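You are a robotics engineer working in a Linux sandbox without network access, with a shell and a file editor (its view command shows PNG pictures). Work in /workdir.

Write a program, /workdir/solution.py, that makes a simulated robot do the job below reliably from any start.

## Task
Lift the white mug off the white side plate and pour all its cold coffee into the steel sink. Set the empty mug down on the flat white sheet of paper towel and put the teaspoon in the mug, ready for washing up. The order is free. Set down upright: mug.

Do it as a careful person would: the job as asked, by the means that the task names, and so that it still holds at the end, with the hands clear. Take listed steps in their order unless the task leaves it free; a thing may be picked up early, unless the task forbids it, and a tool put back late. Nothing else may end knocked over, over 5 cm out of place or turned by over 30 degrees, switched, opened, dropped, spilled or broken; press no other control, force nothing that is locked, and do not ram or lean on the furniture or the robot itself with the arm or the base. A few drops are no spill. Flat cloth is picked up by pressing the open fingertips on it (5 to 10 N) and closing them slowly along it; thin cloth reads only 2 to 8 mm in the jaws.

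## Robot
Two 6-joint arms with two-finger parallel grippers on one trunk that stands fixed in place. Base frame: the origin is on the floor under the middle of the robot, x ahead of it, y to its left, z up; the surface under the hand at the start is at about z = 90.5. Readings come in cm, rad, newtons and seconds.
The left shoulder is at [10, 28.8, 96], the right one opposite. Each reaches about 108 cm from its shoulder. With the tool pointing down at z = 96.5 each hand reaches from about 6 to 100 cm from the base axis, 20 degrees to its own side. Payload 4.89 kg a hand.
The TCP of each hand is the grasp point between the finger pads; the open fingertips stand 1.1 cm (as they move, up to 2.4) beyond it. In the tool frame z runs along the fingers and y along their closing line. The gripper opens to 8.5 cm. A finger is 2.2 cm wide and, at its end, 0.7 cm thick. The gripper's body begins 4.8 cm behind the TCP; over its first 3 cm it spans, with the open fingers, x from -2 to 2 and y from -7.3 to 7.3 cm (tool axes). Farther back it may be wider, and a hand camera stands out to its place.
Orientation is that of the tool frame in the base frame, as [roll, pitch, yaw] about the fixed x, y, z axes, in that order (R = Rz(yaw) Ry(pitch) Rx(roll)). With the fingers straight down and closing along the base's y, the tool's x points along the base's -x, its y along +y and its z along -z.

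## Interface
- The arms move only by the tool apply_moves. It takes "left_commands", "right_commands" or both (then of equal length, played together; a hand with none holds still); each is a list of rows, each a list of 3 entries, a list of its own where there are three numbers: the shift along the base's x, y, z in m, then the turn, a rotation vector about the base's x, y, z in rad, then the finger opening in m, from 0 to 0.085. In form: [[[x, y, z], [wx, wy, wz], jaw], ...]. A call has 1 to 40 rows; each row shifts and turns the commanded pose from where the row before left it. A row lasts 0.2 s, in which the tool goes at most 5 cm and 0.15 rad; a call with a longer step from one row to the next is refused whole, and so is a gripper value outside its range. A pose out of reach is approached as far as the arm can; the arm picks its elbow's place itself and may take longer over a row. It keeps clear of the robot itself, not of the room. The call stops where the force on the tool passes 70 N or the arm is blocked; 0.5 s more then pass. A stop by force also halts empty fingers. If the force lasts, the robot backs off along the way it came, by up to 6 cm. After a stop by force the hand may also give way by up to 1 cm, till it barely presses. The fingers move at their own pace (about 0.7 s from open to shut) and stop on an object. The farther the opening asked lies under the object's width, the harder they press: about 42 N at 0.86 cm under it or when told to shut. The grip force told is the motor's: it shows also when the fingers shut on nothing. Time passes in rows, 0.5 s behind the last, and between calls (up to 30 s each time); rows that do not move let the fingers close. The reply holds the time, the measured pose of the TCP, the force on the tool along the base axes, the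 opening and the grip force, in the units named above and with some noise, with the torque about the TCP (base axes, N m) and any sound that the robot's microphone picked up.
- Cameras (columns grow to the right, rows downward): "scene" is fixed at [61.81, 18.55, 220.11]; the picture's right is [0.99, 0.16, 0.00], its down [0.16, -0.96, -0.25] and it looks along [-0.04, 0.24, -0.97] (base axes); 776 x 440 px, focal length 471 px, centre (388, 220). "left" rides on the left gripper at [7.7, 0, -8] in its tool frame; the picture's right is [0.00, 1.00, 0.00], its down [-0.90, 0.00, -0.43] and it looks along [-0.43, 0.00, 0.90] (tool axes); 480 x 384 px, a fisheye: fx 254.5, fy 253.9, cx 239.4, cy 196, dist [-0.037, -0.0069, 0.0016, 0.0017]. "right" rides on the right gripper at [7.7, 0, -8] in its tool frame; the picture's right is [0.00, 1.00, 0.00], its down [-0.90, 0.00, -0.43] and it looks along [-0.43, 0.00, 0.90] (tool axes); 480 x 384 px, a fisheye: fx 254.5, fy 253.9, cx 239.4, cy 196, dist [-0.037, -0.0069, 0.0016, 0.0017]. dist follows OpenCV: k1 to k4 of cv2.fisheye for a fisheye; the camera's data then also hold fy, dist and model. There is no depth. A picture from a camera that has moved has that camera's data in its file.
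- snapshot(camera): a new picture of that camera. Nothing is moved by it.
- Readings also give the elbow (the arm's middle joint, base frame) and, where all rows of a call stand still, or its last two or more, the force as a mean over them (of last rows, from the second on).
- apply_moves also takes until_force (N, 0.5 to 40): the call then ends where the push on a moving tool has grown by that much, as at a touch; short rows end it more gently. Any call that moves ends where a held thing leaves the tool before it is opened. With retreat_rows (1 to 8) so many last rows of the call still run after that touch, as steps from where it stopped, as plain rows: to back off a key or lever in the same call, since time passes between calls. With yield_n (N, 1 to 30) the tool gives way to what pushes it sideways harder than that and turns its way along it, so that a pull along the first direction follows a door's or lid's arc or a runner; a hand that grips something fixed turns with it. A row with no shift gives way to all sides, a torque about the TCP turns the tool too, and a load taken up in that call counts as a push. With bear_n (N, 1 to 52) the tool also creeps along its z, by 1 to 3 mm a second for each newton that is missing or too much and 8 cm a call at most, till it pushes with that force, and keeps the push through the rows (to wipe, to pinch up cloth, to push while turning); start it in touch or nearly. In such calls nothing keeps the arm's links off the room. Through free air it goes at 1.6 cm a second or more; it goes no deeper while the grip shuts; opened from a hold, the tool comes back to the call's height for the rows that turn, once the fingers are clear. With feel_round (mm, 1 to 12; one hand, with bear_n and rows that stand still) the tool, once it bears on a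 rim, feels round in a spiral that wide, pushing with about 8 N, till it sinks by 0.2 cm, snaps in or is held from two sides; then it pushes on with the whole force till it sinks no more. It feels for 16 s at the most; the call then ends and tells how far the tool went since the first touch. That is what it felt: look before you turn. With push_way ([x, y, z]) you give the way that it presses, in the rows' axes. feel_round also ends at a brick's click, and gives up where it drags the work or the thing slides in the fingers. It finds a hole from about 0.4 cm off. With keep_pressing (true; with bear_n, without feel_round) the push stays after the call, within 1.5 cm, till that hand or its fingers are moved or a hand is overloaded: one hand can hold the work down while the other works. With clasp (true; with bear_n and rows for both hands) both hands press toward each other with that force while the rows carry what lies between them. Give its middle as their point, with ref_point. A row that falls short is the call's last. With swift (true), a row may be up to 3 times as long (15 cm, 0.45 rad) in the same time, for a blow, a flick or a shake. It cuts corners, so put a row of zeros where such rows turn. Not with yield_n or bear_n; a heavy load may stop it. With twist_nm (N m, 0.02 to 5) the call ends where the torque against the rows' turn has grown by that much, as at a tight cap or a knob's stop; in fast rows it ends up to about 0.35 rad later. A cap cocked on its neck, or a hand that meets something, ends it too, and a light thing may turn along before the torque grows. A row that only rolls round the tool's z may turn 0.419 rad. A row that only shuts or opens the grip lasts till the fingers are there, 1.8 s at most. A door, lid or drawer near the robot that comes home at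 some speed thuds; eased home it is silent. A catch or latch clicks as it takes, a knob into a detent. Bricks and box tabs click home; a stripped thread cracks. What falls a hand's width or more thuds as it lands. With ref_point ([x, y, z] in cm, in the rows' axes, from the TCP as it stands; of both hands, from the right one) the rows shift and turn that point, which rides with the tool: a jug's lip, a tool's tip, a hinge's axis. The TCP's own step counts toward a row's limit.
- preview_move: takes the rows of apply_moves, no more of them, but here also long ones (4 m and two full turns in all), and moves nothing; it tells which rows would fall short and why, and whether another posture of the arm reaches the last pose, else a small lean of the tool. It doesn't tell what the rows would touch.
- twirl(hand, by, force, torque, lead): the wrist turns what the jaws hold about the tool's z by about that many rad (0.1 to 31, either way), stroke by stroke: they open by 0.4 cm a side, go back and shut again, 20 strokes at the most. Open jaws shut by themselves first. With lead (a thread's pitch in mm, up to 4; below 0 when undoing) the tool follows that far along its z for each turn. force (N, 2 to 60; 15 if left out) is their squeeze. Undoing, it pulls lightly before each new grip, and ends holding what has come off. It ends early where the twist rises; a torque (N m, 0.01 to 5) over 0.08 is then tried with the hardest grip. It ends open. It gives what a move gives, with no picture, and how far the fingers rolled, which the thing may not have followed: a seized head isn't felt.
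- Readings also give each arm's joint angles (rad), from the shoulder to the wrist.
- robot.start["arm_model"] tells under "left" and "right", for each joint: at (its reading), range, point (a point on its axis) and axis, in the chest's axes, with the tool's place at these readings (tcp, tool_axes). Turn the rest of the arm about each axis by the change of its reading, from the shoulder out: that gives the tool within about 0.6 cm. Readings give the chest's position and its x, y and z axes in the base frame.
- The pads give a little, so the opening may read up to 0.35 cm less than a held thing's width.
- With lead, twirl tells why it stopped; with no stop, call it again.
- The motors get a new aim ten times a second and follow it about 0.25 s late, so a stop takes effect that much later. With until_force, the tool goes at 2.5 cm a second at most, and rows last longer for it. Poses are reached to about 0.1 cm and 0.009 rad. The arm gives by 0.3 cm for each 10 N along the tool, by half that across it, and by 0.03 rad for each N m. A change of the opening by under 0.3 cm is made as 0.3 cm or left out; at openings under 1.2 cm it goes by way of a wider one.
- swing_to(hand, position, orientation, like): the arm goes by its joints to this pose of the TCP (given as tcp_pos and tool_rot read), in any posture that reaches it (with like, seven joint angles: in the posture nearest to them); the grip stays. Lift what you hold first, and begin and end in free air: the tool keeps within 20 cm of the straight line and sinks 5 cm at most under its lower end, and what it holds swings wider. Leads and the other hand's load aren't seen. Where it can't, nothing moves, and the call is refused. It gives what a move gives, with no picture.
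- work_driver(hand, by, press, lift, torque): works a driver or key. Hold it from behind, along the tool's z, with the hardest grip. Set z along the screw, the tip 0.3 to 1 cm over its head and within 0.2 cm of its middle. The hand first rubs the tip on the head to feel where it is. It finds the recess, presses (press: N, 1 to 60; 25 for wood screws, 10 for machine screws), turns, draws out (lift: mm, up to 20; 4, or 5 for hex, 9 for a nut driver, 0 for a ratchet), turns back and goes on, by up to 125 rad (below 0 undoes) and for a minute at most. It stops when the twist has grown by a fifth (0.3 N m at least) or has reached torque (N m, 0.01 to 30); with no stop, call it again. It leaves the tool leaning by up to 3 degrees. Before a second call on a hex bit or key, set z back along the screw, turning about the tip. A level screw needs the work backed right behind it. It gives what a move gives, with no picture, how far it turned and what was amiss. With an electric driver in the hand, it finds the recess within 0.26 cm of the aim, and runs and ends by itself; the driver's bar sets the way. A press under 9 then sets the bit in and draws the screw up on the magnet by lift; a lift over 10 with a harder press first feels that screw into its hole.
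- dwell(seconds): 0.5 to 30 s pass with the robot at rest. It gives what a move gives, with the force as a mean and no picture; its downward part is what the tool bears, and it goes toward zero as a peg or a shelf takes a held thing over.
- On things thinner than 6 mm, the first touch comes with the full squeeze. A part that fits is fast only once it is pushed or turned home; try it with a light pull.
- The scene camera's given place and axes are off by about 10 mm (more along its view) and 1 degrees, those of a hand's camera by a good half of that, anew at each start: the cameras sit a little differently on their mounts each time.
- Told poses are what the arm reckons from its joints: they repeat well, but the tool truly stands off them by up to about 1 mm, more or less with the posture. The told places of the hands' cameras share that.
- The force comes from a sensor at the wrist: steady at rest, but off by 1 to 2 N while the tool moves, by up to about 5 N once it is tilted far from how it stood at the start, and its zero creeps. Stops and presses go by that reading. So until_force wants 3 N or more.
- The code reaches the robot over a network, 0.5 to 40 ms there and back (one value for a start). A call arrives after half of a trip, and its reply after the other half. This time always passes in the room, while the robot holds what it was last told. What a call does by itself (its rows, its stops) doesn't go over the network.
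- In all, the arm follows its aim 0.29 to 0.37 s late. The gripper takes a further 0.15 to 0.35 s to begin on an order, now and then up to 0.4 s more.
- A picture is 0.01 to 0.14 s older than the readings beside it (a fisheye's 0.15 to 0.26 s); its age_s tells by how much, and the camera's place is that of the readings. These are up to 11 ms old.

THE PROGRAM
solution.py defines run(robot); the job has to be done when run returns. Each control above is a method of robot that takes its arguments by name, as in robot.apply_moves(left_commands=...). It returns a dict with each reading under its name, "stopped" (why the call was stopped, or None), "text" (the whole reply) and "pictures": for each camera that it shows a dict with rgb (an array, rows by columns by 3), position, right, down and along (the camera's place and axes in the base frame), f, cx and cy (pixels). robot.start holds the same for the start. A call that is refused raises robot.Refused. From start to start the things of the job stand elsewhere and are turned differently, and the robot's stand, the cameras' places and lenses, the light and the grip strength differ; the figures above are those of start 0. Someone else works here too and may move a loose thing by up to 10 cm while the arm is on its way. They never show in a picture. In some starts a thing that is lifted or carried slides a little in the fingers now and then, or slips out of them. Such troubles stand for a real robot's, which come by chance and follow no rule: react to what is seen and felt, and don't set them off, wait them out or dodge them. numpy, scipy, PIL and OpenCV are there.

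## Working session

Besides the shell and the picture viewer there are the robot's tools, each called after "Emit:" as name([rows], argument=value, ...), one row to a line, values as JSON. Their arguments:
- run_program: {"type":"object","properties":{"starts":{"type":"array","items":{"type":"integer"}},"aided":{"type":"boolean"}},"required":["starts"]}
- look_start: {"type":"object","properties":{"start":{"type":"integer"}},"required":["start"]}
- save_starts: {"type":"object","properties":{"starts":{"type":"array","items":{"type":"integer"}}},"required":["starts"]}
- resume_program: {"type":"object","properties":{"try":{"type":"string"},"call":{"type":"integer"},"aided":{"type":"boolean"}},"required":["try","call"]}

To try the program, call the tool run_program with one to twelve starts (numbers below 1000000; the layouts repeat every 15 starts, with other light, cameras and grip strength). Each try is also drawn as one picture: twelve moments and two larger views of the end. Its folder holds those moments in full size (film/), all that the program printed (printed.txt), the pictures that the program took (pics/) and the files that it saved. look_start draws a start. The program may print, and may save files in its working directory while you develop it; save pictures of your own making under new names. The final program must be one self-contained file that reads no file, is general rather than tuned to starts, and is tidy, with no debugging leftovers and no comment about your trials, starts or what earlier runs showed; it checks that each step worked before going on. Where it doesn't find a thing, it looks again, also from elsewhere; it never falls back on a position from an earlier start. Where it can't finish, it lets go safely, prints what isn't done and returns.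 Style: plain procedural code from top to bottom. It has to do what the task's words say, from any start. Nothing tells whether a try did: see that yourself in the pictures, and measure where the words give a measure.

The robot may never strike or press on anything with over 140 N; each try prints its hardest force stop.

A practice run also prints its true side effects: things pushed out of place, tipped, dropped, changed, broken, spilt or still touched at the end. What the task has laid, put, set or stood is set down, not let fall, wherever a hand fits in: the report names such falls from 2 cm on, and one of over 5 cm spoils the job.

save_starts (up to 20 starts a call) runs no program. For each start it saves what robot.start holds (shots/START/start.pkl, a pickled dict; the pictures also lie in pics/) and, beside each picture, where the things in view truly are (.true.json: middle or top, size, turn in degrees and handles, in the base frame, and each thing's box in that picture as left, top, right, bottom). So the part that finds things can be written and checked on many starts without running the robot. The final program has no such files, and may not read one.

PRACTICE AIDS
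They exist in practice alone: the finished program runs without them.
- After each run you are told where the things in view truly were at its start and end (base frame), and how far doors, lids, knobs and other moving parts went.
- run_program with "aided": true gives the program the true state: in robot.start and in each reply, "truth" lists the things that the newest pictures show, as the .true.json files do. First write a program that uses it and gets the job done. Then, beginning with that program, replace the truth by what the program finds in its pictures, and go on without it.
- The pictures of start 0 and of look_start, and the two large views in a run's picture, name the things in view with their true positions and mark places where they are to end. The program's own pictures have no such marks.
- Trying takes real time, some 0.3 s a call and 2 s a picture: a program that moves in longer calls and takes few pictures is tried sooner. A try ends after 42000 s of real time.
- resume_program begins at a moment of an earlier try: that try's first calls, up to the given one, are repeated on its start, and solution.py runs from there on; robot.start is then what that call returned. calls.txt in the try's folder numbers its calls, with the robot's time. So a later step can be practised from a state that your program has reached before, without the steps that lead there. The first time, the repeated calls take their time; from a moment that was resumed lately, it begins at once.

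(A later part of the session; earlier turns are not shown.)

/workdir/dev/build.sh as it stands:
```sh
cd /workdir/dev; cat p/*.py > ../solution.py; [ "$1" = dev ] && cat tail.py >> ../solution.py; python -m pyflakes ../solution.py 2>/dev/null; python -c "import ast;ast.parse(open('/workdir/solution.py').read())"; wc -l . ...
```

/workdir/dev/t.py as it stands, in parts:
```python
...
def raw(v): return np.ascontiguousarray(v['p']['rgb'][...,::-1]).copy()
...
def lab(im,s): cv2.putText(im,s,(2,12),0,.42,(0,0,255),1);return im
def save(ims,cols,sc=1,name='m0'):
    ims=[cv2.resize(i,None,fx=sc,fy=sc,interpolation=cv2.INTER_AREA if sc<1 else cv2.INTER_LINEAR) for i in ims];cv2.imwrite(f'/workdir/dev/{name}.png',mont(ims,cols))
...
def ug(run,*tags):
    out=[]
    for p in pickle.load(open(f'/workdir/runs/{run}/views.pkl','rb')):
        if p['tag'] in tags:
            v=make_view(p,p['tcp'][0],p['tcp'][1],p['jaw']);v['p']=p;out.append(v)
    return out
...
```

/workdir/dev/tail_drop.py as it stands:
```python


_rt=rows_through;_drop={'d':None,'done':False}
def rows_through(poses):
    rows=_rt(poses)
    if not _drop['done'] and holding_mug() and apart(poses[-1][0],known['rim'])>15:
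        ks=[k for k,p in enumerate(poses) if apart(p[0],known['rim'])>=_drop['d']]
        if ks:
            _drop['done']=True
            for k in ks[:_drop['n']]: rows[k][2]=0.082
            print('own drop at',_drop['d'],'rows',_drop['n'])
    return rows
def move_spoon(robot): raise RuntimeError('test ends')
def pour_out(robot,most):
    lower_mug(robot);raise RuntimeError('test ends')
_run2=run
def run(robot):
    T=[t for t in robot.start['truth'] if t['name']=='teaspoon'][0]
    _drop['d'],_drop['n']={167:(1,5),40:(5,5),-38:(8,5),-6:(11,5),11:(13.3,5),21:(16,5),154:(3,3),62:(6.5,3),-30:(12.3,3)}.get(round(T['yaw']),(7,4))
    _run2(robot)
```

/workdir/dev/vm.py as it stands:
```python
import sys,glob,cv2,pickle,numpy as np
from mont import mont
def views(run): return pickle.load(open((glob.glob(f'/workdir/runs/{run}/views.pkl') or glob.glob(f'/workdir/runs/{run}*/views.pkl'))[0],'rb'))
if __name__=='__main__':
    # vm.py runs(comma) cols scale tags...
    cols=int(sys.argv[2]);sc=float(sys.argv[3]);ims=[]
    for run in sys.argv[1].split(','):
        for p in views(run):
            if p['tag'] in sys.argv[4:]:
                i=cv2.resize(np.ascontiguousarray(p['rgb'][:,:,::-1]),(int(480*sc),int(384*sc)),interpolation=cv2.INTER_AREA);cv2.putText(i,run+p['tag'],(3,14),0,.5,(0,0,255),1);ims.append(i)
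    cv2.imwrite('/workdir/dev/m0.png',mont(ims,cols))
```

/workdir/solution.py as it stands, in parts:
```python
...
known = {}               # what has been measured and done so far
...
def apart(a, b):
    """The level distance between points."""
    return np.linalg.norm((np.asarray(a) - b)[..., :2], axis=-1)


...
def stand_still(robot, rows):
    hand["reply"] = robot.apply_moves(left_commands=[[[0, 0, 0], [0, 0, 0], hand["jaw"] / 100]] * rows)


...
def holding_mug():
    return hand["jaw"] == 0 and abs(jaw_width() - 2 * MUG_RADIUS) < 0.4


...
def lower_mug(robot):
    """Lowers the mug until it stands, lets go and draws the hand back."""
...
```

Emit:
run_program(starts=[26,27,28,29,30,32], aided=true)

```text
start 26: the program ran to its end; ended at 100 s after 61 calls; force stops 0; side effects: none; picture: runs/022_start26/film.png
truly, at the start (base frame, cm): mug middle [85.7, 19.2, 96.4], turned -135.0 degrees; kitchen sink middle [45.3, 82.1, 70.8], turned -45.0 degrees; paper towel middle [70.7, 38.9, 90.5], its own corners [[68.8, 52.2, 90.5], [57.4, 37.0, 90.5], [72.6, 25.6, 90.5], [84.0, 40.8, 90.5]], 100% lying open; teaspoon middle [55.5, 28.2, 91.2], turned 167.0 degrees; copier copy key middle [41.0, -48.1, 110.2], slid to -0.0 (shut 0.0, open 0.2); copier scan key middle [37.9, -51.3, 110.2], slid to -0.0 (shut 0.0, open 0.2); copier clean key middle [40.2, -47.3, 107.0], slid to -0.0 (shut 0.0, open 0.2); copier stop key middle [37.0, -50.5, 107.0], slid to -0.0 (shut 0.0, open 0.2); copier lid middle [61.5, -56.4, 116.4], turned to -0.0 degrees (shut 0.0, open 43.0); copier ink door middle [30.9, -57.6, 100.9], turned to 0.0 degrees (shut 0.0, open 105.0); copier middle [57.2, -58.6, 101.9], turned -135.0 degrees; ink cartridge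 middle [35.7, -62.6, 100.3], turned -135.0 degrees; copier paper drawer middle [53.5, -54.9, 93.3], slid to 0.0 (shut 0.0, open 28.0); paper stack middle [56.6, -58.0, 92.9], turned -135.0 degrees
truly, at the end (base frame, cm): mug middle [70.8, 37.1, 95.8], turned -90.0 degrees; kitchen sink middle [45.3, 82.1, 70.8], turned -45.0 degrees; paper towel middle [70.7, 38.9, 90.5], its own corners [[68.8, 52.2, 90.5], [57.4, 37.0, 90.5], [72.6, 25.6, 90.5], [84.0, 40.8, 90.5]], 100% lying open; teaspoon middle [55.5, 28.2, 91.2], turned 167.0 degrees; copier copy key middle [41.0, -48.1, 110.2], slid to -0.0 (shut 0.0, open 0.2); copier scan key middle [37.9, -51.3, 110.2], slid to -0.0 (shut 0.0, open 0.2); copier clean key middle [40.2, -47.3, 107.0], slid to -0.0 (shut 0.0, open 0.2); copier stop key middle [37.0, -50.5, 107.0], slid to -0.0 (shut 0.0, open 0.2); copier lid middle [61.5, -56.4, 116.4], turned to -0.0 degrees (shut 0.0, open 43.0); copier ink door middle [30.9, -57.6, 100.9], turned to 0.0 degrees (shut 0.0, open 105.0); copier middle [57.2, -58.6, 101.9], turned -135.0 degrees; ink cartridge middle [35.7, -62.6, 100.3], turned -135.0 degrees; copier paper drawer middle [53.5, -54.9, 93.3], slid to 0.0 (shut 0.0, open 28.0); side plate middle [87.0, 20.5, 91.5], turned -135.0 degrees; paper towel roll middle [92.1, 59.6, 105.7], turned -135.0 degrees; mug middle [98.9, 39.7, 95.8], turned -45.0 degrees
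truly, parts that move: copier copy key slides from 0 (shut) to 2 (open) mm: -0 at the start, -0 to -0 on the way, -0 at the end; copier scan key slides from 0 (shut) to 2 (open) mm: -0 at the start, -0 to -0 on the way, -0 at the end; copier clean key slides from 0 (shut) to 2 (open) mm: -0 at the start, -0 to -0 on the way, -0 at the end; copier stop key slides from 0 (shut) to 2 (open) mm: -0 at the start, -0 to -0 on the way, -0 at the end; copier lid turns from 0 (shut) to 43 (open) degrees: -0 at the start, -0 to -0 on the way, -0 at the end; copier ink door turns from 0 (shut) to 105 (open) degrees: 0 at the start, 0 to 0 on the way, 0 at the end; copier paper drawer slides from 0 (shut) to 280 (open) mm: 0 at the start, 0 to 0 on the way, 0 at the end
own drop at 1 rows 5
Gave up, as test ends. Not done: pouring the coffee out; setting the mug on the paper towel; putting the teaspoon in the mug
pictures 17 grips 2 spoon takes 0

start 27: the program ran to its end; ended at 105 s after 61 calls; force stops 0; side effects: none; picture: runs/022_start27/film.png
truly, at the start (base frame, cm): mug middle [85.7, 19.2, 96.4], turned -135.0 degrees; kitchen sink middle [45.3, 82.1, 70.8], turned -45.0 degrees; paper towel middle [70.7, 38.9, 90.5], its own corners [[68.8, 52.2, 90.5], [57.4, 37.0, 90.5], [72.6, 25.6, 90.5], [84.0, 40.8, 90.5]], 100% lying open; teaspoon middle [55.9, 38.9, 91.2], turned 40.0 degrees; copier copy key middle [41.0, -48.1, 110.2], slid to -0.0 (shut 0.0, open 0.2); copier scan key middle [37.9, -51.3, 110.2], slid to -0.0 (shut 0.0, open 0.2); copier clean key middle [40.2, -47.3, 107.0], slid to -0.0 (shut 0.0, open 0.2); copier stop key middle [37.0, -50.5, 107.0], slid to -0.0 (shut 0.0, open 0.2); copier lid middle [61.5,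 -56.4, 116.4], turned to -0.0 degrees (shut 0.0, open 43.0); copier ink door middle [30.9, -57.6, 100.9], turned to 0.0 degrees (shut 0.0, open 105.0); copier middle [57.2, -58.6, 101.9], turned -135.0 degrees; ink cartridge middle [35.7, -62.6, 100.3], turned -135.0 degrees; copier paper drawer middle [53.5, -54.9, 93.3], slid to 0.0 (shut 0.0, open 28.0); paper stack middle [56.6, -58.0, 92.9], turned -135.0 degrees
truly, at the end (base frame, cm): mug middle [71.0, 36.9, 95.8], turned -84.0 degrees; kitchen sink middle [45.3, 82.1, 70.8], turned -45.0 degrees; paper towel middle [70.7, 38.9, 90.5], its own corners [[68.9, 52.2, 90.5], [57.4, 37.0, 90.5], [72.6, 25.6, 90.5], [84.0, 40.8, 90.5]], 100% lying open; teaspoon middle [55.9, 38.9, 91.2], turned 40.0 degrees; copier copy key middle [41.0, -48.1, 110.2], slid to -0.0 (shut 0.0, open 0.2); copier scan key middle [37.9, -51.3, 110.2], slid to -0.0 (shut 0.0, open 0.2); copier clean key middle [40.2, -47.3, 107.0], slid to -0.0 (shut 0.0, open 0.2); copier stop key middle [37.0, -50.5, 107.0], slid to -0.0 (shut 0.0, open 0.2); copier lid middle [61.5, -56.4, 116.4], turned to -0.0 degrees (shut 0.0, open 43.0); copier ink door middle [30.9, -57.6, 100.9], turned to 0.0 degrees (shut 0.0, open 105.0); copier middle [57.2, -58.6, 101.9], turned -135.0 degrees; ink cartridge middle [35.7, -62.6, 100.3], turned -135.0 degrees; copier paper drawer middle [53.5, -54.9, 93.3], slid to 0.0 (shut 0.0, open 28.0); side plate middle [87.0, 20.5, 91.5], turned -135.0 degrees; paper towel roll middle [92.1, 59.6, 105.7], turned -135.0 degrees; mug middle [98.9, 39.7, 95.8], turned -45.0 degrees
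truly, parts that move: copier copy key slides from 0 (shut) to 2 (open) mm: -0 at the start, -0 to -0 on the way, -0 at the end; copier scan key slides from 0 (shut) to 2 (open) mm: -0 at the start, -0 to -0 on the way, -0 at the end; copier clean key slides from 0 (shut) to 2 (open) mm: -0 at the start, -0 to -0 on the way, -0 at the end; copier stop key slides from 0 (shut) to 2 (open) mm: -0 at the start, -0 to -0 on the way, -0 at the end; copier lid turns from 0 (shut) to 43 (open) degrees: -0 at the start, -0 to -0 on the way, -0 at the end; copier ink door turns from 0 (shut) to 105 (open) degrees: 0 at the start, 0 to 0 on the way, 0 at the end; copier paper drawer slides from 0 (shut) to 280 (open) mm: 0 at the start, 0 to 0 on the way, 0 at the end
own drop at 5 rows 5
Gave up, as test ends. Not done: pouring the coffee out; setting the mug on the paper towel; putting the teaspoon in the mug
pictures 17 grips 2 spoon takes 0

start 28: the program ran to its end; ended at 142 s after 120 calls; force stops 0; side effects: none; picture: runs/022_start28/film.png
truly, at the start (base frame, cm): mug middle [85.7, 19.2, 96.4], turned -135.0 degrees; kitchen sink middle [45.3, 82.1, 70.8], turned -45.0 degrees; paper towel middle [70.7, 38.9, 90.5], its own corners [[68.8, 52.2, 90.5], [57.4, 37.0, 90.5], [72.6, 25.6, 90.5], [84.0, 40.8, 90.5]], 100% lying open; teaspoon middle [50.3, 34.9, 91.2], turned -38.0 degrees; copier copy key middle [41.0, -48.1, 110.2], slid to -0.0 (shut 0.0, open 0.2); copier scan key middle [37.9, -51.3, 110.2], slid to -0.0 (shut 0.0, open 0.2); copier clean key middle [40.2, -47.3, 107.0], slid to -0.0 (shut 0.0, open 0.2); copier stop key middle [37.0, -50.5, 107.0], slid to -0.0 (shut 0.0, open 0.2); copier lid middle [61.5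, -56.4, 116.4], turned to -0.0 degrees (shut 0.0, open 43.0); copier ink door middle [30.9, -57.6, 100.9], turned to 0.0 degrees (shut 0.0, open 105.0); copier middle [57.2, -58.6, 101.9], turned -135.0 degrees; ink cartridge middle [35.7, -62.6, 100.3], turned -135.0 degrees; copier paper drawer middle [53.5, -54.9, 93.3], slid to 0.0 (shut 0.0, open 28.0); paper stack middle [56.6, -58.0, 92.9], turned -135.0 degrees
truly, at the end (base frame, cm): mug middle [82.0, 23.7, 96.9], turned -124.0 degrees; kitchen sink middle [45.3, 82.1, 70.8], turned -45.0 degrees; paper towel middle [70.7, 38.9, 90.5], its own corners [[68.8, 52.2, 90.5], [57.4, 37.0, 90.5], [72.6, 25.6, 90.5], [84.0, 40.8, 90.5]], 100% lying open; teaspoon middle [50.3, 34.9, 91.2], turned -38.0 degrees; copier copy key middle [41.0, -48.1, 110.2], slid to -0.0 (shut 0.0, open 0.2); copier scan key middle [37.9, -51.3, 110.2], slid to -0.0 (shut 0.0, open 0.2); copier clean key middle [40.2, -47.3, 107.0], slid to -0.0 (shut 0.0, open 0.2); copier stop key middle [37.0, -50.5, 107.0], slid to -0.0 (shut 0.0, open 0.2); copier lid middle [61.5, -56.4, 116.4], turned to -0.0 degrees (shut 0.0, open 43.0); side plate middle [87.0, 20.5, 91.5], turned -135.0 degrees; copier ink door middle [30.9, -57.6, 100.9], turned to 0.0 degrees (shut 0.0, open 105.0); copier middle [57.2, -58.6, 101.9], turned -135.0 degrees; ink cartridge middle [35.7, -62.6, 100.3], turned -135.0 degrees; copier paper drawer middle [53.5, -54.9, 93.3], slid to 0.0 (shut 0.0, open 28.0); mug middle [98.9, 39.7, 95.8], turned -45.0 degrees; sweetener box middle [108.9, 31.1, 94.0], turned -105.0 degrees
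truly, parts that move: copier copy key slides from 0 (shut) to 2 (open) mm: -0 at the start, -0 to -0 on the way, -0 at the end; copier scan key slides from 0 (shut) to 2 (open) mm: -0 at the start, -0 to -0 on the way, -0 at the end; copier clean key slides from 0 (shut) to 2 (open) mm: -0 at the start, -0 to -0 on the way, -0 at the end; copier stop key slides from 0 (shut) to 2 (open) mm: -0 at the start, -0 to -0 on the way, -0 at the end; copier lid turns from 0 (shut) to 43 (open) degrees: -0 at the start, -0 to -0 on the way, -0 at the end; copier ink door turns from 0 (shut) to 105 (open) degrees: 0 at the start, 0 to 0 on the way, 0 at the end; copier paper drawer slides from 0 (shut) to 280 (open) mm: 0 at the start, 0 to 0 on the way, 0 at the end
own drop at 8 rows 5
Gave up, as the mug would not stay in the fingers. Not done: pouring the coffee out; setting the mug on the paper towel; putting the teaspoon in the mug
pictures 30 grips 8 spoon takes 0

start 29: the program ran to its end; ended at 89 s after 66 calls; force stops 0; side effects: mug tipped; spilled 111 ml or g; mug doesn't lie flat; something was spilt; picture: runs/022_start29/film.png
truly, at the start (base frame, cm): mug middle [89.2, 15.7, 96.4], turned -135.0 degrees; kitchen sink middle [48.9, 78.6, 70.8], turned -45.0 degrees; paper towel middle [74.2, 35.4, 90.5], its own corners [[72.4, 48.7, 90.5], [60.9, 33.5, 90.5], [76.1, 22.1, 90.5], [87.5, 37.2, 90.5]], 100% lying open; teaspoon middle [61.7, 25.6, 91.2], turned -6.0 degrees
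truly, at the end (base frame, cm): mug middle [74.0, 26.0, 93.5], turned -117.0 degrees; kitchen sink middle [48.9, 78.6, 70.8], turned -45.0 degrees; paper towel middle [74.2, 35.4, 90.5], its own corners [[72.4, 48.7, 90.5], [60.9, 33.5, 90.5], [76.1, 22.1, 90.5], [87.5, 37.2, 90.5]], 100% lying open; teaspoon middle [61.7, 25.6, 91.2], turned -6.0 degrees; tumbler middle [82.7, 60.1, 96.3], turned -135.0 degrees; dish soap middle [78.7, 80.8, 100.5], turned -45.0 degrees; paper towel roll middle [95.6, 56.0, 105.7], turned -135.0 degrees; paper towel stand middle [95.6, 56.0, 108.8], turned -135.0 degrees
truly, parts that move: dispenser spigot lever turns from 0 (shut) to 50 (open) degrees: 0 at the start, 0 to 0 on the way, 0 at the end; pod coffee maker lid turns from 0 (shut) to 80 (open) degrees: -0 at the start, -0 to -0 on the way, -0 at the end
own drop at 11 rows 5
Gave up, as no upright white mug was found. Not done: pouring the coffee out; setting the mug on the paper towel; putting the teaspoon in the mug
pictures 18 grips 1 spoon takes 0

start 30: the program ran to its end; ended at 100 s after 60 calls; force stops 0; side effects: none; picture: runs/022_start30/film.png
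truly, at the start (base frame, cm): mug middle [85.7, 19.2, 96.4], turned -135.0 degrees; kitchen sink middle [45.3, 82.1, 70.8], turned -45.0 degrees; paper towel middle [70.7, 38.9, 90.5], its own corners [[68.8, 52.2, 90.5], [57.4, 37.0, 90.5], [72.6, 25.6, 90.5], [84.0, 40.8, 90.5]], 100% lying open; teaspoon middle [50.8, 40.7, 91.2], turned 11.0 degrees; copier copy key middle [41.0, -48.1, 110.2], slid to -0.0 (shut 0.0, open 0.2); copier scan key middle [37.9, -51.3, 110.2], slid to -0.0 (shut 0.0, open 0.2); copier clean key middle [40.2, -47.3, 107.0], slid to -0.0 (shut 0.0, open 0.2); copier stop key middle [37.0, -50.5, 107.0], slid to -0.0 (shut 0.0, open 0.2); copier lid middle [61.5, -56.4, 116.4], turned to -0.0 degrees (shut 0.0, open 43.0); copier ink door middle [30.9, -57.6, 100.9], turned to 0.0 degrees (shut 0.0, open 105.0); copier middle [57.2, -58.6, 101.9], turned -135.0 degrees; ink cartridge middle [35.7, -62.6, 100.3], turned -135.0 degrees; copier paper drawer middle [53.5, -54.9, 93.3], slid to 0.0 (shut 0.0, open 28.0); paper stack middle [56.6, -58.0, 92.9], turned -135.0 degrees
truly, at the end (base frame, cm): mug middle [71.4, 37.3, 95.8], turned -70.0 degrees; kitchen sink middle [45.3, 82.1, 70.8], turned -45.0 degrees; paper towel middle [70.7, 38.9, 90.5], its own corners [[68.9, 52.2, 90.5], [57.4, 37.1, 90.5], [72.6, 25.6, 90.5], [84.0, 40.8, 90.5]], 100% lying open; teaspoon middle [50.8, 40.7, 91.2], turned 11.0 degrees; copier copy key middle [41.0, -48.1, 110.2], slid to -0.0 (shut 0.0, open 0.2); copier scan key middle [37.9, -51.3, 110.2], slid to -0.0 (shut 0.0, open 0.2); copier clean key middle [40.2, -47.3, 107.0], slid to -0.0 (shut 0.0, open 0.2); copier stop key middle [37.0, -50.5, 107.0], slid to -0.0 (shut 0.0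, open 0.2); copier lid middle [61.5, -56.4, 116.4], turned to -0.0 degrees (shut 0.0, open 43.0); copier ink door middle [30.9, -57.6, 100.9], turned to 0.0 degrees (shut 0.0, open 105.0); copier middle [57.2, -58.6, 101.9], turned -135.0 degrees; side plate middle [87.1, 20.3, 91.5], turned -138.0 degrees; ink cartridge middle [35.7, -62.6, 100.3], turned -135.0 degrees; paper towel roll middle [92.1, 59.6, 105.7], turned -135.0 degrees; mug middle [98.9, 39.7, 95.8], turned -45.0 degrees; paper towel stand middle [92.1, 59.6, 108.8], turned -135.0 degrees
truly, parts that move: copier copy key slides from 0 (shut) to 2 (open) mm: -0 at the start, -0 to -0 on the way, -0 at the end; copier scan key slides from 0 (shut) to 2 (open) mm: -0 at the start, -0 to -0 on the way, -0 at the end; copier clean key slides from 0 (shut) to 2 (open) mm: -0 at the start, -0 to -0 on the way, -0 at the end; copier stop key slides from 0 (shut) to 2 (open) mm: -0 at the start, -0 to -0 on the way, -0 at the end; copier lid turns from 0 (shut) to 43 (open) degrees: -0 at the start, -0 to -0 on the way, -0 at the end; copier ink door turns from 0 (shut) to 105 (open) degrees: 0 at the start, 0 to 0 on the way, 0 at the end; copier paper drawer slides from 0 (shut) to 280 (open) mm: 0 at the start, 0 to 0 on the way, 0 at the end
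own drop at 13.3 rows 5
Gave up, as test ends. Not done: pouring the coffee out; setting the mug on the paper towel; putting the teaspoon in the mug
pictures 17 grips 2 spoon takes 0

start 32: the program ran to its end; ended at 102 s after 63 calls; force stops 0; side effects: none; picture: runs/022_start32/film.png
truly, at the start (base frame, cm): mug middle [82.1, 22.7, 96.4], turned -135.0 degrees; kitchen sink middle [41.8, 85.6, 70.8], turned -45.0 degrees; paper towel middle [67.2, 42.4, 90.5], its own corners [[65.3, 55.7, 90.5], [53.9, 40.6, 90.5], [69.0, 29.1, 90.5], [80.5, 44.3, 90.5]], 100% lying open; teaspoon middle [52.3, 42.6, 91.2], turned 21.0 degrees; copier copy key middle [37.5, -44.6, 110.2], slid to -0.0 (shut 0.0, open 0.2); copier scan key middle [34.3, -47.7, 110.2], slid to -0.0 (shut 0.0, open 0.2); copier clean key middle [36.7, -43.7, 107.0], slid to -0.0 (shut 0.0, open 0.2); copier stop key middle [33.5, -46.9, 107.0], slid to -0.0 (shut 0.0, open 0.2); copier ink door middle [27.3, -54.1, 100.9], turned to 0.0 degrees (shut 0.0, open 105.0); ink cartridge middle [32.2, -59.0, 100.3], turned -135.0 degrees; copier lid middle [58.0, -52.9, 116.4], turned to -0.0 degrees (shut 0.0, open 43.0); copier middle [53.6, -55.0, 101.9], turned -135.0 degrees; copier paper drawer middle [50.0, -51.4, 93.3], slid to 0.0 (shut 0.0, open 28.0); paper stack middle [53.0, -54.4, 92.9], turned -135.0 degrees
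truly, at the end (base frame, cm): mug middle [67.8, 40.6, 95.8], turned -75.0 degrees; kitchen sink middle [41.8, 85.6, 70.8], turned -45.0 degrees; paper towel middle [67.2, 42.4, 90.5], its own corners [[65.3, 55.7, 90.5], [53.9, 40.6, 90.5], [69.0, 29.1, 90.5], [80.5, 44.3, 90.5]], 100% lying open; teaspoon middle [52.3, 42.6, 91.2], turned 21.0 degrees; copier copy key middle [37.5, -44.6, 110.2], slid to -0.0 (shut 0.0, open 0.2); copier scan key middle [34.3, -47.7, 110.2], slid to -0.0 (shut 0.0, open 0.2); copier clean key middle [36.7, -43.7, 107.0], slid to -0.0 (shut 0.0, open 0.2); copier stop key middle [33.5, -46.9, 107.0], slid to -0.0 (shut 0.0, open 0.2); copier ink door middle [27.3, -54.1, 100.9], turned to 0.0 degrees (shut 0.0, open 105.0); ink cartridge middle [32.2, -59.0, 100.3], turned -135.0 degrees; copier lid middle [58.0, -52.9, 116.4], turned to -0.0 degrees (shut 0.0, open 43.0); side plate middle [83.4, 24.1, 91.5], turned -135.0 degrees; copier middle [53.6, -55.0, 101.9], turned -135.0 degrees; paper towel roll middle [88.5, 63.1, 105.7], turned -135.0 degrees; mug middle [95.4, 43.2, 95.8], turned -45.0 degrees; copier paper drawer middle [50.0, -51.4, 93.3], slid to 0.0 (shut 0.0, open 28.0)
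truly, parts that move: copier copy key slides from 0 (shut) to 2 (open) mm: -0 at the start, -0 to -0 on the way, -0 at the end; copier scan key slides from 0 (shut) to 2 (open) mm: -0 at the start, -0 to -0 on the way, -0 at the end; copier clean key slides from 0 (shut) to 2 (open) mm: -0 at the start, -0 to -0 on the way, -0 at the end; copier stop key slides from 0 (shut) to 2 (open) mm: -0 at the start, -0 to -0 on the way, -0 at the end; copier ink door turns from 0 (shut) to 105 (open) degrees: 0 at the start, 0 to 0 on the way, 0 at the end; copier lid turns from 0 (shut) to 43 (open) degrees: -0 at the start, -0 to -0 on the way, -0 at the end; copier paper drawer slides from 0 (shut) to 280 (open) mm: 0 at the start, 0 to 0 on the way, 0 at the end
own drop at 16 rows 5
Gave up, as test ends. Not done: pouring the coffee out; setting the mug on the paper towel; putting the teaspoon in the mug
pictures 18 grips 2 spoon takes 0
```

```bash
cd /workdir && cp dev/sol_v3b.py solution.py; for s in 26 27 28 29 30 32; do echo == $s; grep -E "STOP|grip_mug|lift_mug|mug_slide|locate_mug" runs/022_start$s/log.txt | sed -n '2,9p' | cut -c1-135; done; cd dev; cat > s5.py <<'EOF'
exec(open('t.py').read())
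ims=[lab(raw(v),'28 '+v['p']['tag']) for v in ug('022_start28','p11','p12','p13','p14')]+[lab(raw(v),'29 '+v['p']['tag']) for v in ug('022_start29','p9','p10','p11','p12')]
save(ims,4,0.7)
EOF
python s5.py
```

```text
== 26
  47.0 p9  grip_mug -> True   tcp [86.91, 20.45, 98.94] w 7.72 g 28.8 F [1.3, 0.3, -0.2]
  49.8 p10  mug_slide -> 0.04   tcp [86.88, 20.42, 101.99] w 7.72 g 28.7 F [1.9, 0.5, -4.7]
  52.3     STOP stopped in row 9 (left hand): the force on the tool changed  [86.16, 21.31, 102.01] []
  52.3 p10  mug_slide -> inf   tcp [86.16, 21.31, 102.01] w 8.27 g 0.0 F [1.4, 0.7, -0.1]
  57.1 p10 lift_mug -> False   tcp [82.72, 17.61, 106.85] w 8.51 g 0.0 F [1.9, 0.4, -0.8]
  59.6 p11 locate_mug -> view rim [86.32 21.48 101.65] h 225.43597278751898 e False
  72.4 p14 grip_mug -> True   tcp [86.21, 21.31, 99.16] w 7.77 g 28.1 F [2.4, 0.4, -0.1]
  75.2 p15  mug_slide -> 0.04   tcp [86.2, 21.3, 101.96] w 7.77 g 28.5 F [1.6, 0.6, -5.0]
== 27
  48.3 p9  grip_mug -> True   tcp [86.93, 20.43, 98.88] w 7.76 g 25.4 F [1.7, -2.2, 1.7]
  51.2 p10  mug_slide -> 0.02   tcp [86.94, 20.38, 101.97] w 7.76 g 25.1 F [2.3, -1.4, -2.7]
  55.5     STOP stopped in row 17 (left hand): the force on the tool changed [83.58, 24.16, 102.02] []
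  55.5 p10  mug_slide -> inf   tcp [83.58, 24.16, 102.02] w 8.24 g 1.8 F [2.5, -3.3, 2.4]
  60.5 p10 lift_mug -> False   tcp [80.64, 20.08, 106.91] w 8.52 g 0.1 F [1.4, -1.7, 1.2]
  63.1 p11 locate_mug -> view rim [84.29 23.04 101.41] h 235.09248339090746 e False
  76.9 p14 grip_mug -> True   tcp [84.18, 22.89, 98.85] w 7.76 g 25.5 F [1.6, -2.5, 1.4]
  79.9 p15  mug_slide -> 0.04   tcp [84.26, 22.89, 101.96] w 7.76 g 25.6 F [1.7, -2.1, -3.4]
== 28
  51.3 p10 grip_mug -> True   tcp [86.89, 20.38, 99.08] w 7.75 g 35.5 F [-1.3, -1.1, -0.4]
  54.3 p11  mug_slide -> 0.05   tcp [86.92, 20.4, 101.86] w 7.75 g 35.7 F [-1.1, -0.7, -5.0]
  59.6     STOP stopped in row 21 (left hand): the force on the tool changed [81.6, 26.38, 101.93] []
  59.6 p11  mug_slide -> inf   tcp [81.6, 26.38, 101.93] w 8.23 g 0.6 F [0.0, -1.3, 0.1]
  64.8 p11 lift_mug -> False   tcp [78.97, 22.1, 106.85] w 8.53 g 0.1 F [-0.6, -0.6, -0.3]
  69.5 p13 locate_mug -> view rim [82.99 25.36 101.36] h 243.26221793162628 e False
  74.7 p14 grip_mug -> False   tcp [80.18, 19.9, 104.87] w 8.53 g 0.0 F [-0.4, -0.8, -0.5]
  77.4 p15 locate_mug -> view rim [84.02 24.10 100.99] h 228.26221793162628 e False
== 29
  48.4 p9  grip_mug -> True   tcp [90.38, 16.84, 99.17] w 7.78 g 32.1 F [-2.3, 0.0, -0.1]
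  51.2 p10  mug_slide -> 0.09   tcp [90.39, 16.8, 102.03] w 7.78 g 31.9 F [-0.1, 0.7, -3.7]
  57.7     STOP stopped in row 25 (left hand): the force on the tool changed [83.11, 25.01, 102.07] []
  57.7 p10  mug_slide -> inf   tcp [83.11, 25.01, 102.07] w 8.24 g 0.2 F [-1.0, 1.5, 0.6]
  62.6 p10 lift_mug -> False   tcp [80.97, 20.53, 106.96] w 8.53 g 0.0 F [-0.4, 1.2, 0.4]
== 30
  47.5 p9  grip_mug -> True   tcp [86.81, 20.4, 99.24] w 7.77 g 41.6 F [-2.9, 0.4, -0.7]
  50.3 p10  mug_slide -> 0.04   tcp [86.81, 20.33, 101.98] w 7.77 g 41.6 F [-2.4, 1.9, -5.6]
  57.6     STOP stopped in row 28 (left hand): the force on the tool changed [78.27, 30.14, 102.03] []
  57.6 p10  mug_slide -> inf   tcp [78.27, 30.14, 102.03] w 8.24 g 0.2 F [-2.4, 2.3, -0.7]
  62.5 p10 lift_mug -> False   tcp [76.5, 25.47, 107.01] w 8.53 g 0.1 F [-1.9, 2.1, -1.5]
  65.0 p11 locate_mug -> view rim [78.47 31.74 101.11] h 262.98131259483114 e False
  78.8 p14 grip_mug -> True   tcp [78.48, 31.52, 98.57] w 7.77 g 41.2 F [-2.0, 1.7, -1.1]
  81.9 p15  mug_slide -> 0.02   tcp [78.45, 31.56, 102.0] w 7.77 g 42.1 F [-2.9, 1.6, -5.2]
== 32
  49.6 p10 grip_mug -> True   tcp [83.26, 23.83, 98.4] w 7.72 g 24.8 F [-1.2, 0.6, -0.3]
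  52.7 p11  mug_slide -> 0.09   tcp [83.33, 23.87, 101.69] w 7.72 g 24.3 F [-0.1, 1.2, -4.8]
  61.2     STOP stopped in row 32 (left hand): the force on the tool changed [72.65, 35.9, 101.69] []
  61.2 p11  mug_slide -> inf   tcp [72.65, 35.9, 101.69] w 8.28 g 0.2 F [0.1, 0.2, -1.1]
  66.2 p11 lift_mug -> False   tcp [71.28, 31.04, 106.69] w 8.28 g 0.1 F [-0.6, 0.2, -0.9]
  68.7 p12 locate_mug -> view rim [72.60 36.27 100.67] h 255.2479975847478 e False
  81.3 p15 grip_mug -> True   tcp [72.6, 36.15, 98.18] w 7.72 g 25.0 F [0.5, 0.1, -1.6]
  84.4 p16  mug_slide -> 0.06   tcp [72.6, 36.13, 101.71] w 7.72 g 24.8 F [-0.5, 0.0, -5.4]
```

View /workdir/dev/m0.png

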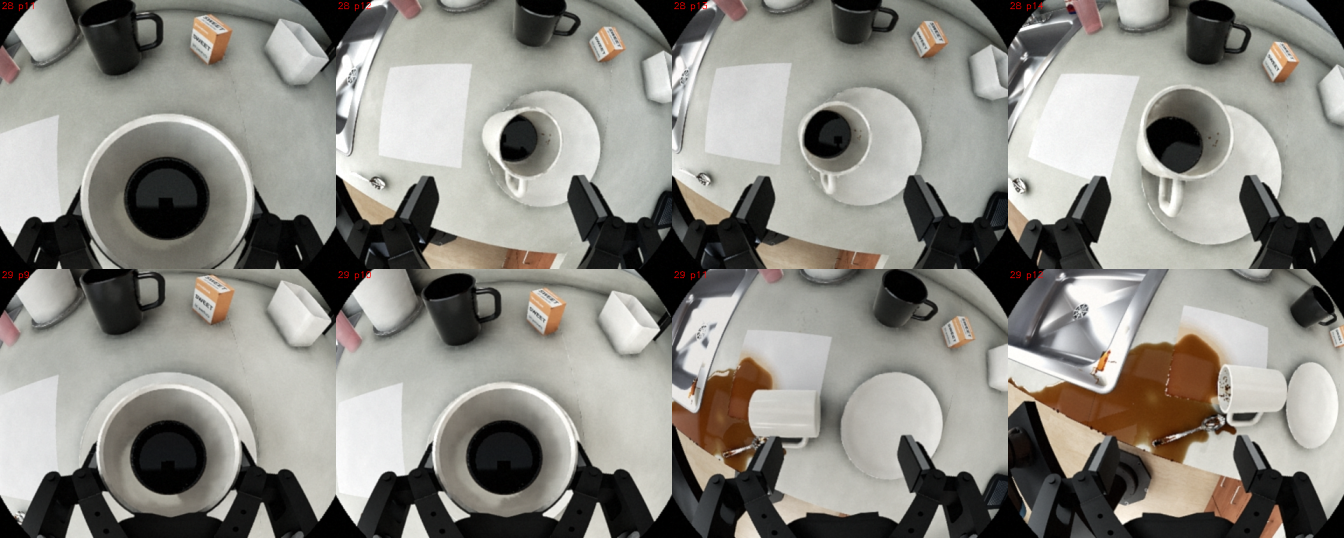

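```bash
cd /workdir/dev && cat > tail_drop.py <<'EOF'


_rt=rows_through;_drop={'d':None,'done':False,'fresh':False}
def rows_through(poses):
    rows=_rt(poses)
    if _drop.get('slack_now'):
        _drop['slack_now']=False
        for r in rows[:-3]: r[2]=0.081
    if not _drop['done'] and holding_mug() and apart(poses[-1][0],known['rim'])>15:
        ks=[k for k,p in enumerate(poses) if apart(p[0],known['rim'])>=_drop['d']]
        if ks:
            _drop['done']=_drop['fresh']=True
            for k in ks[:5]: rows[k][2]=0.081
            print('own drop at',_drop['d'],'slack',_drop['slack'])
    return rows
_ms=mug_slide
def mug_slide(robot):
    if _drop['fresh']:
        _drop['fresh']=False;stand_still(robot,3);_drop['slack_now']=_drop['slack']
    return _ms(robot)
def move_spoon(robot): raise RuntimeError('test ends')
def pour_out(robot,most):
    lower_mug(robot);raise RuntimeError('test ends')
_run2=run
def run(robot):
    T=[t for t in robot.start['truth'] if t['name']=='teaspoon'][0]
    _drop['d'],_drop['slack']={167:(5,0),40:(12.3,0),-38:(8,0),-6:(11,0),11:(13.3,0),21:(11,1),154:(9.5,1),62:(12.6,1)}.get(round(T['yaw']),(7,0))
    _run2(robot)
EOF
bash build.sh dev && cat tail_drop.py >> ../solution.py
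```

```text
1034 ../solution.py
```

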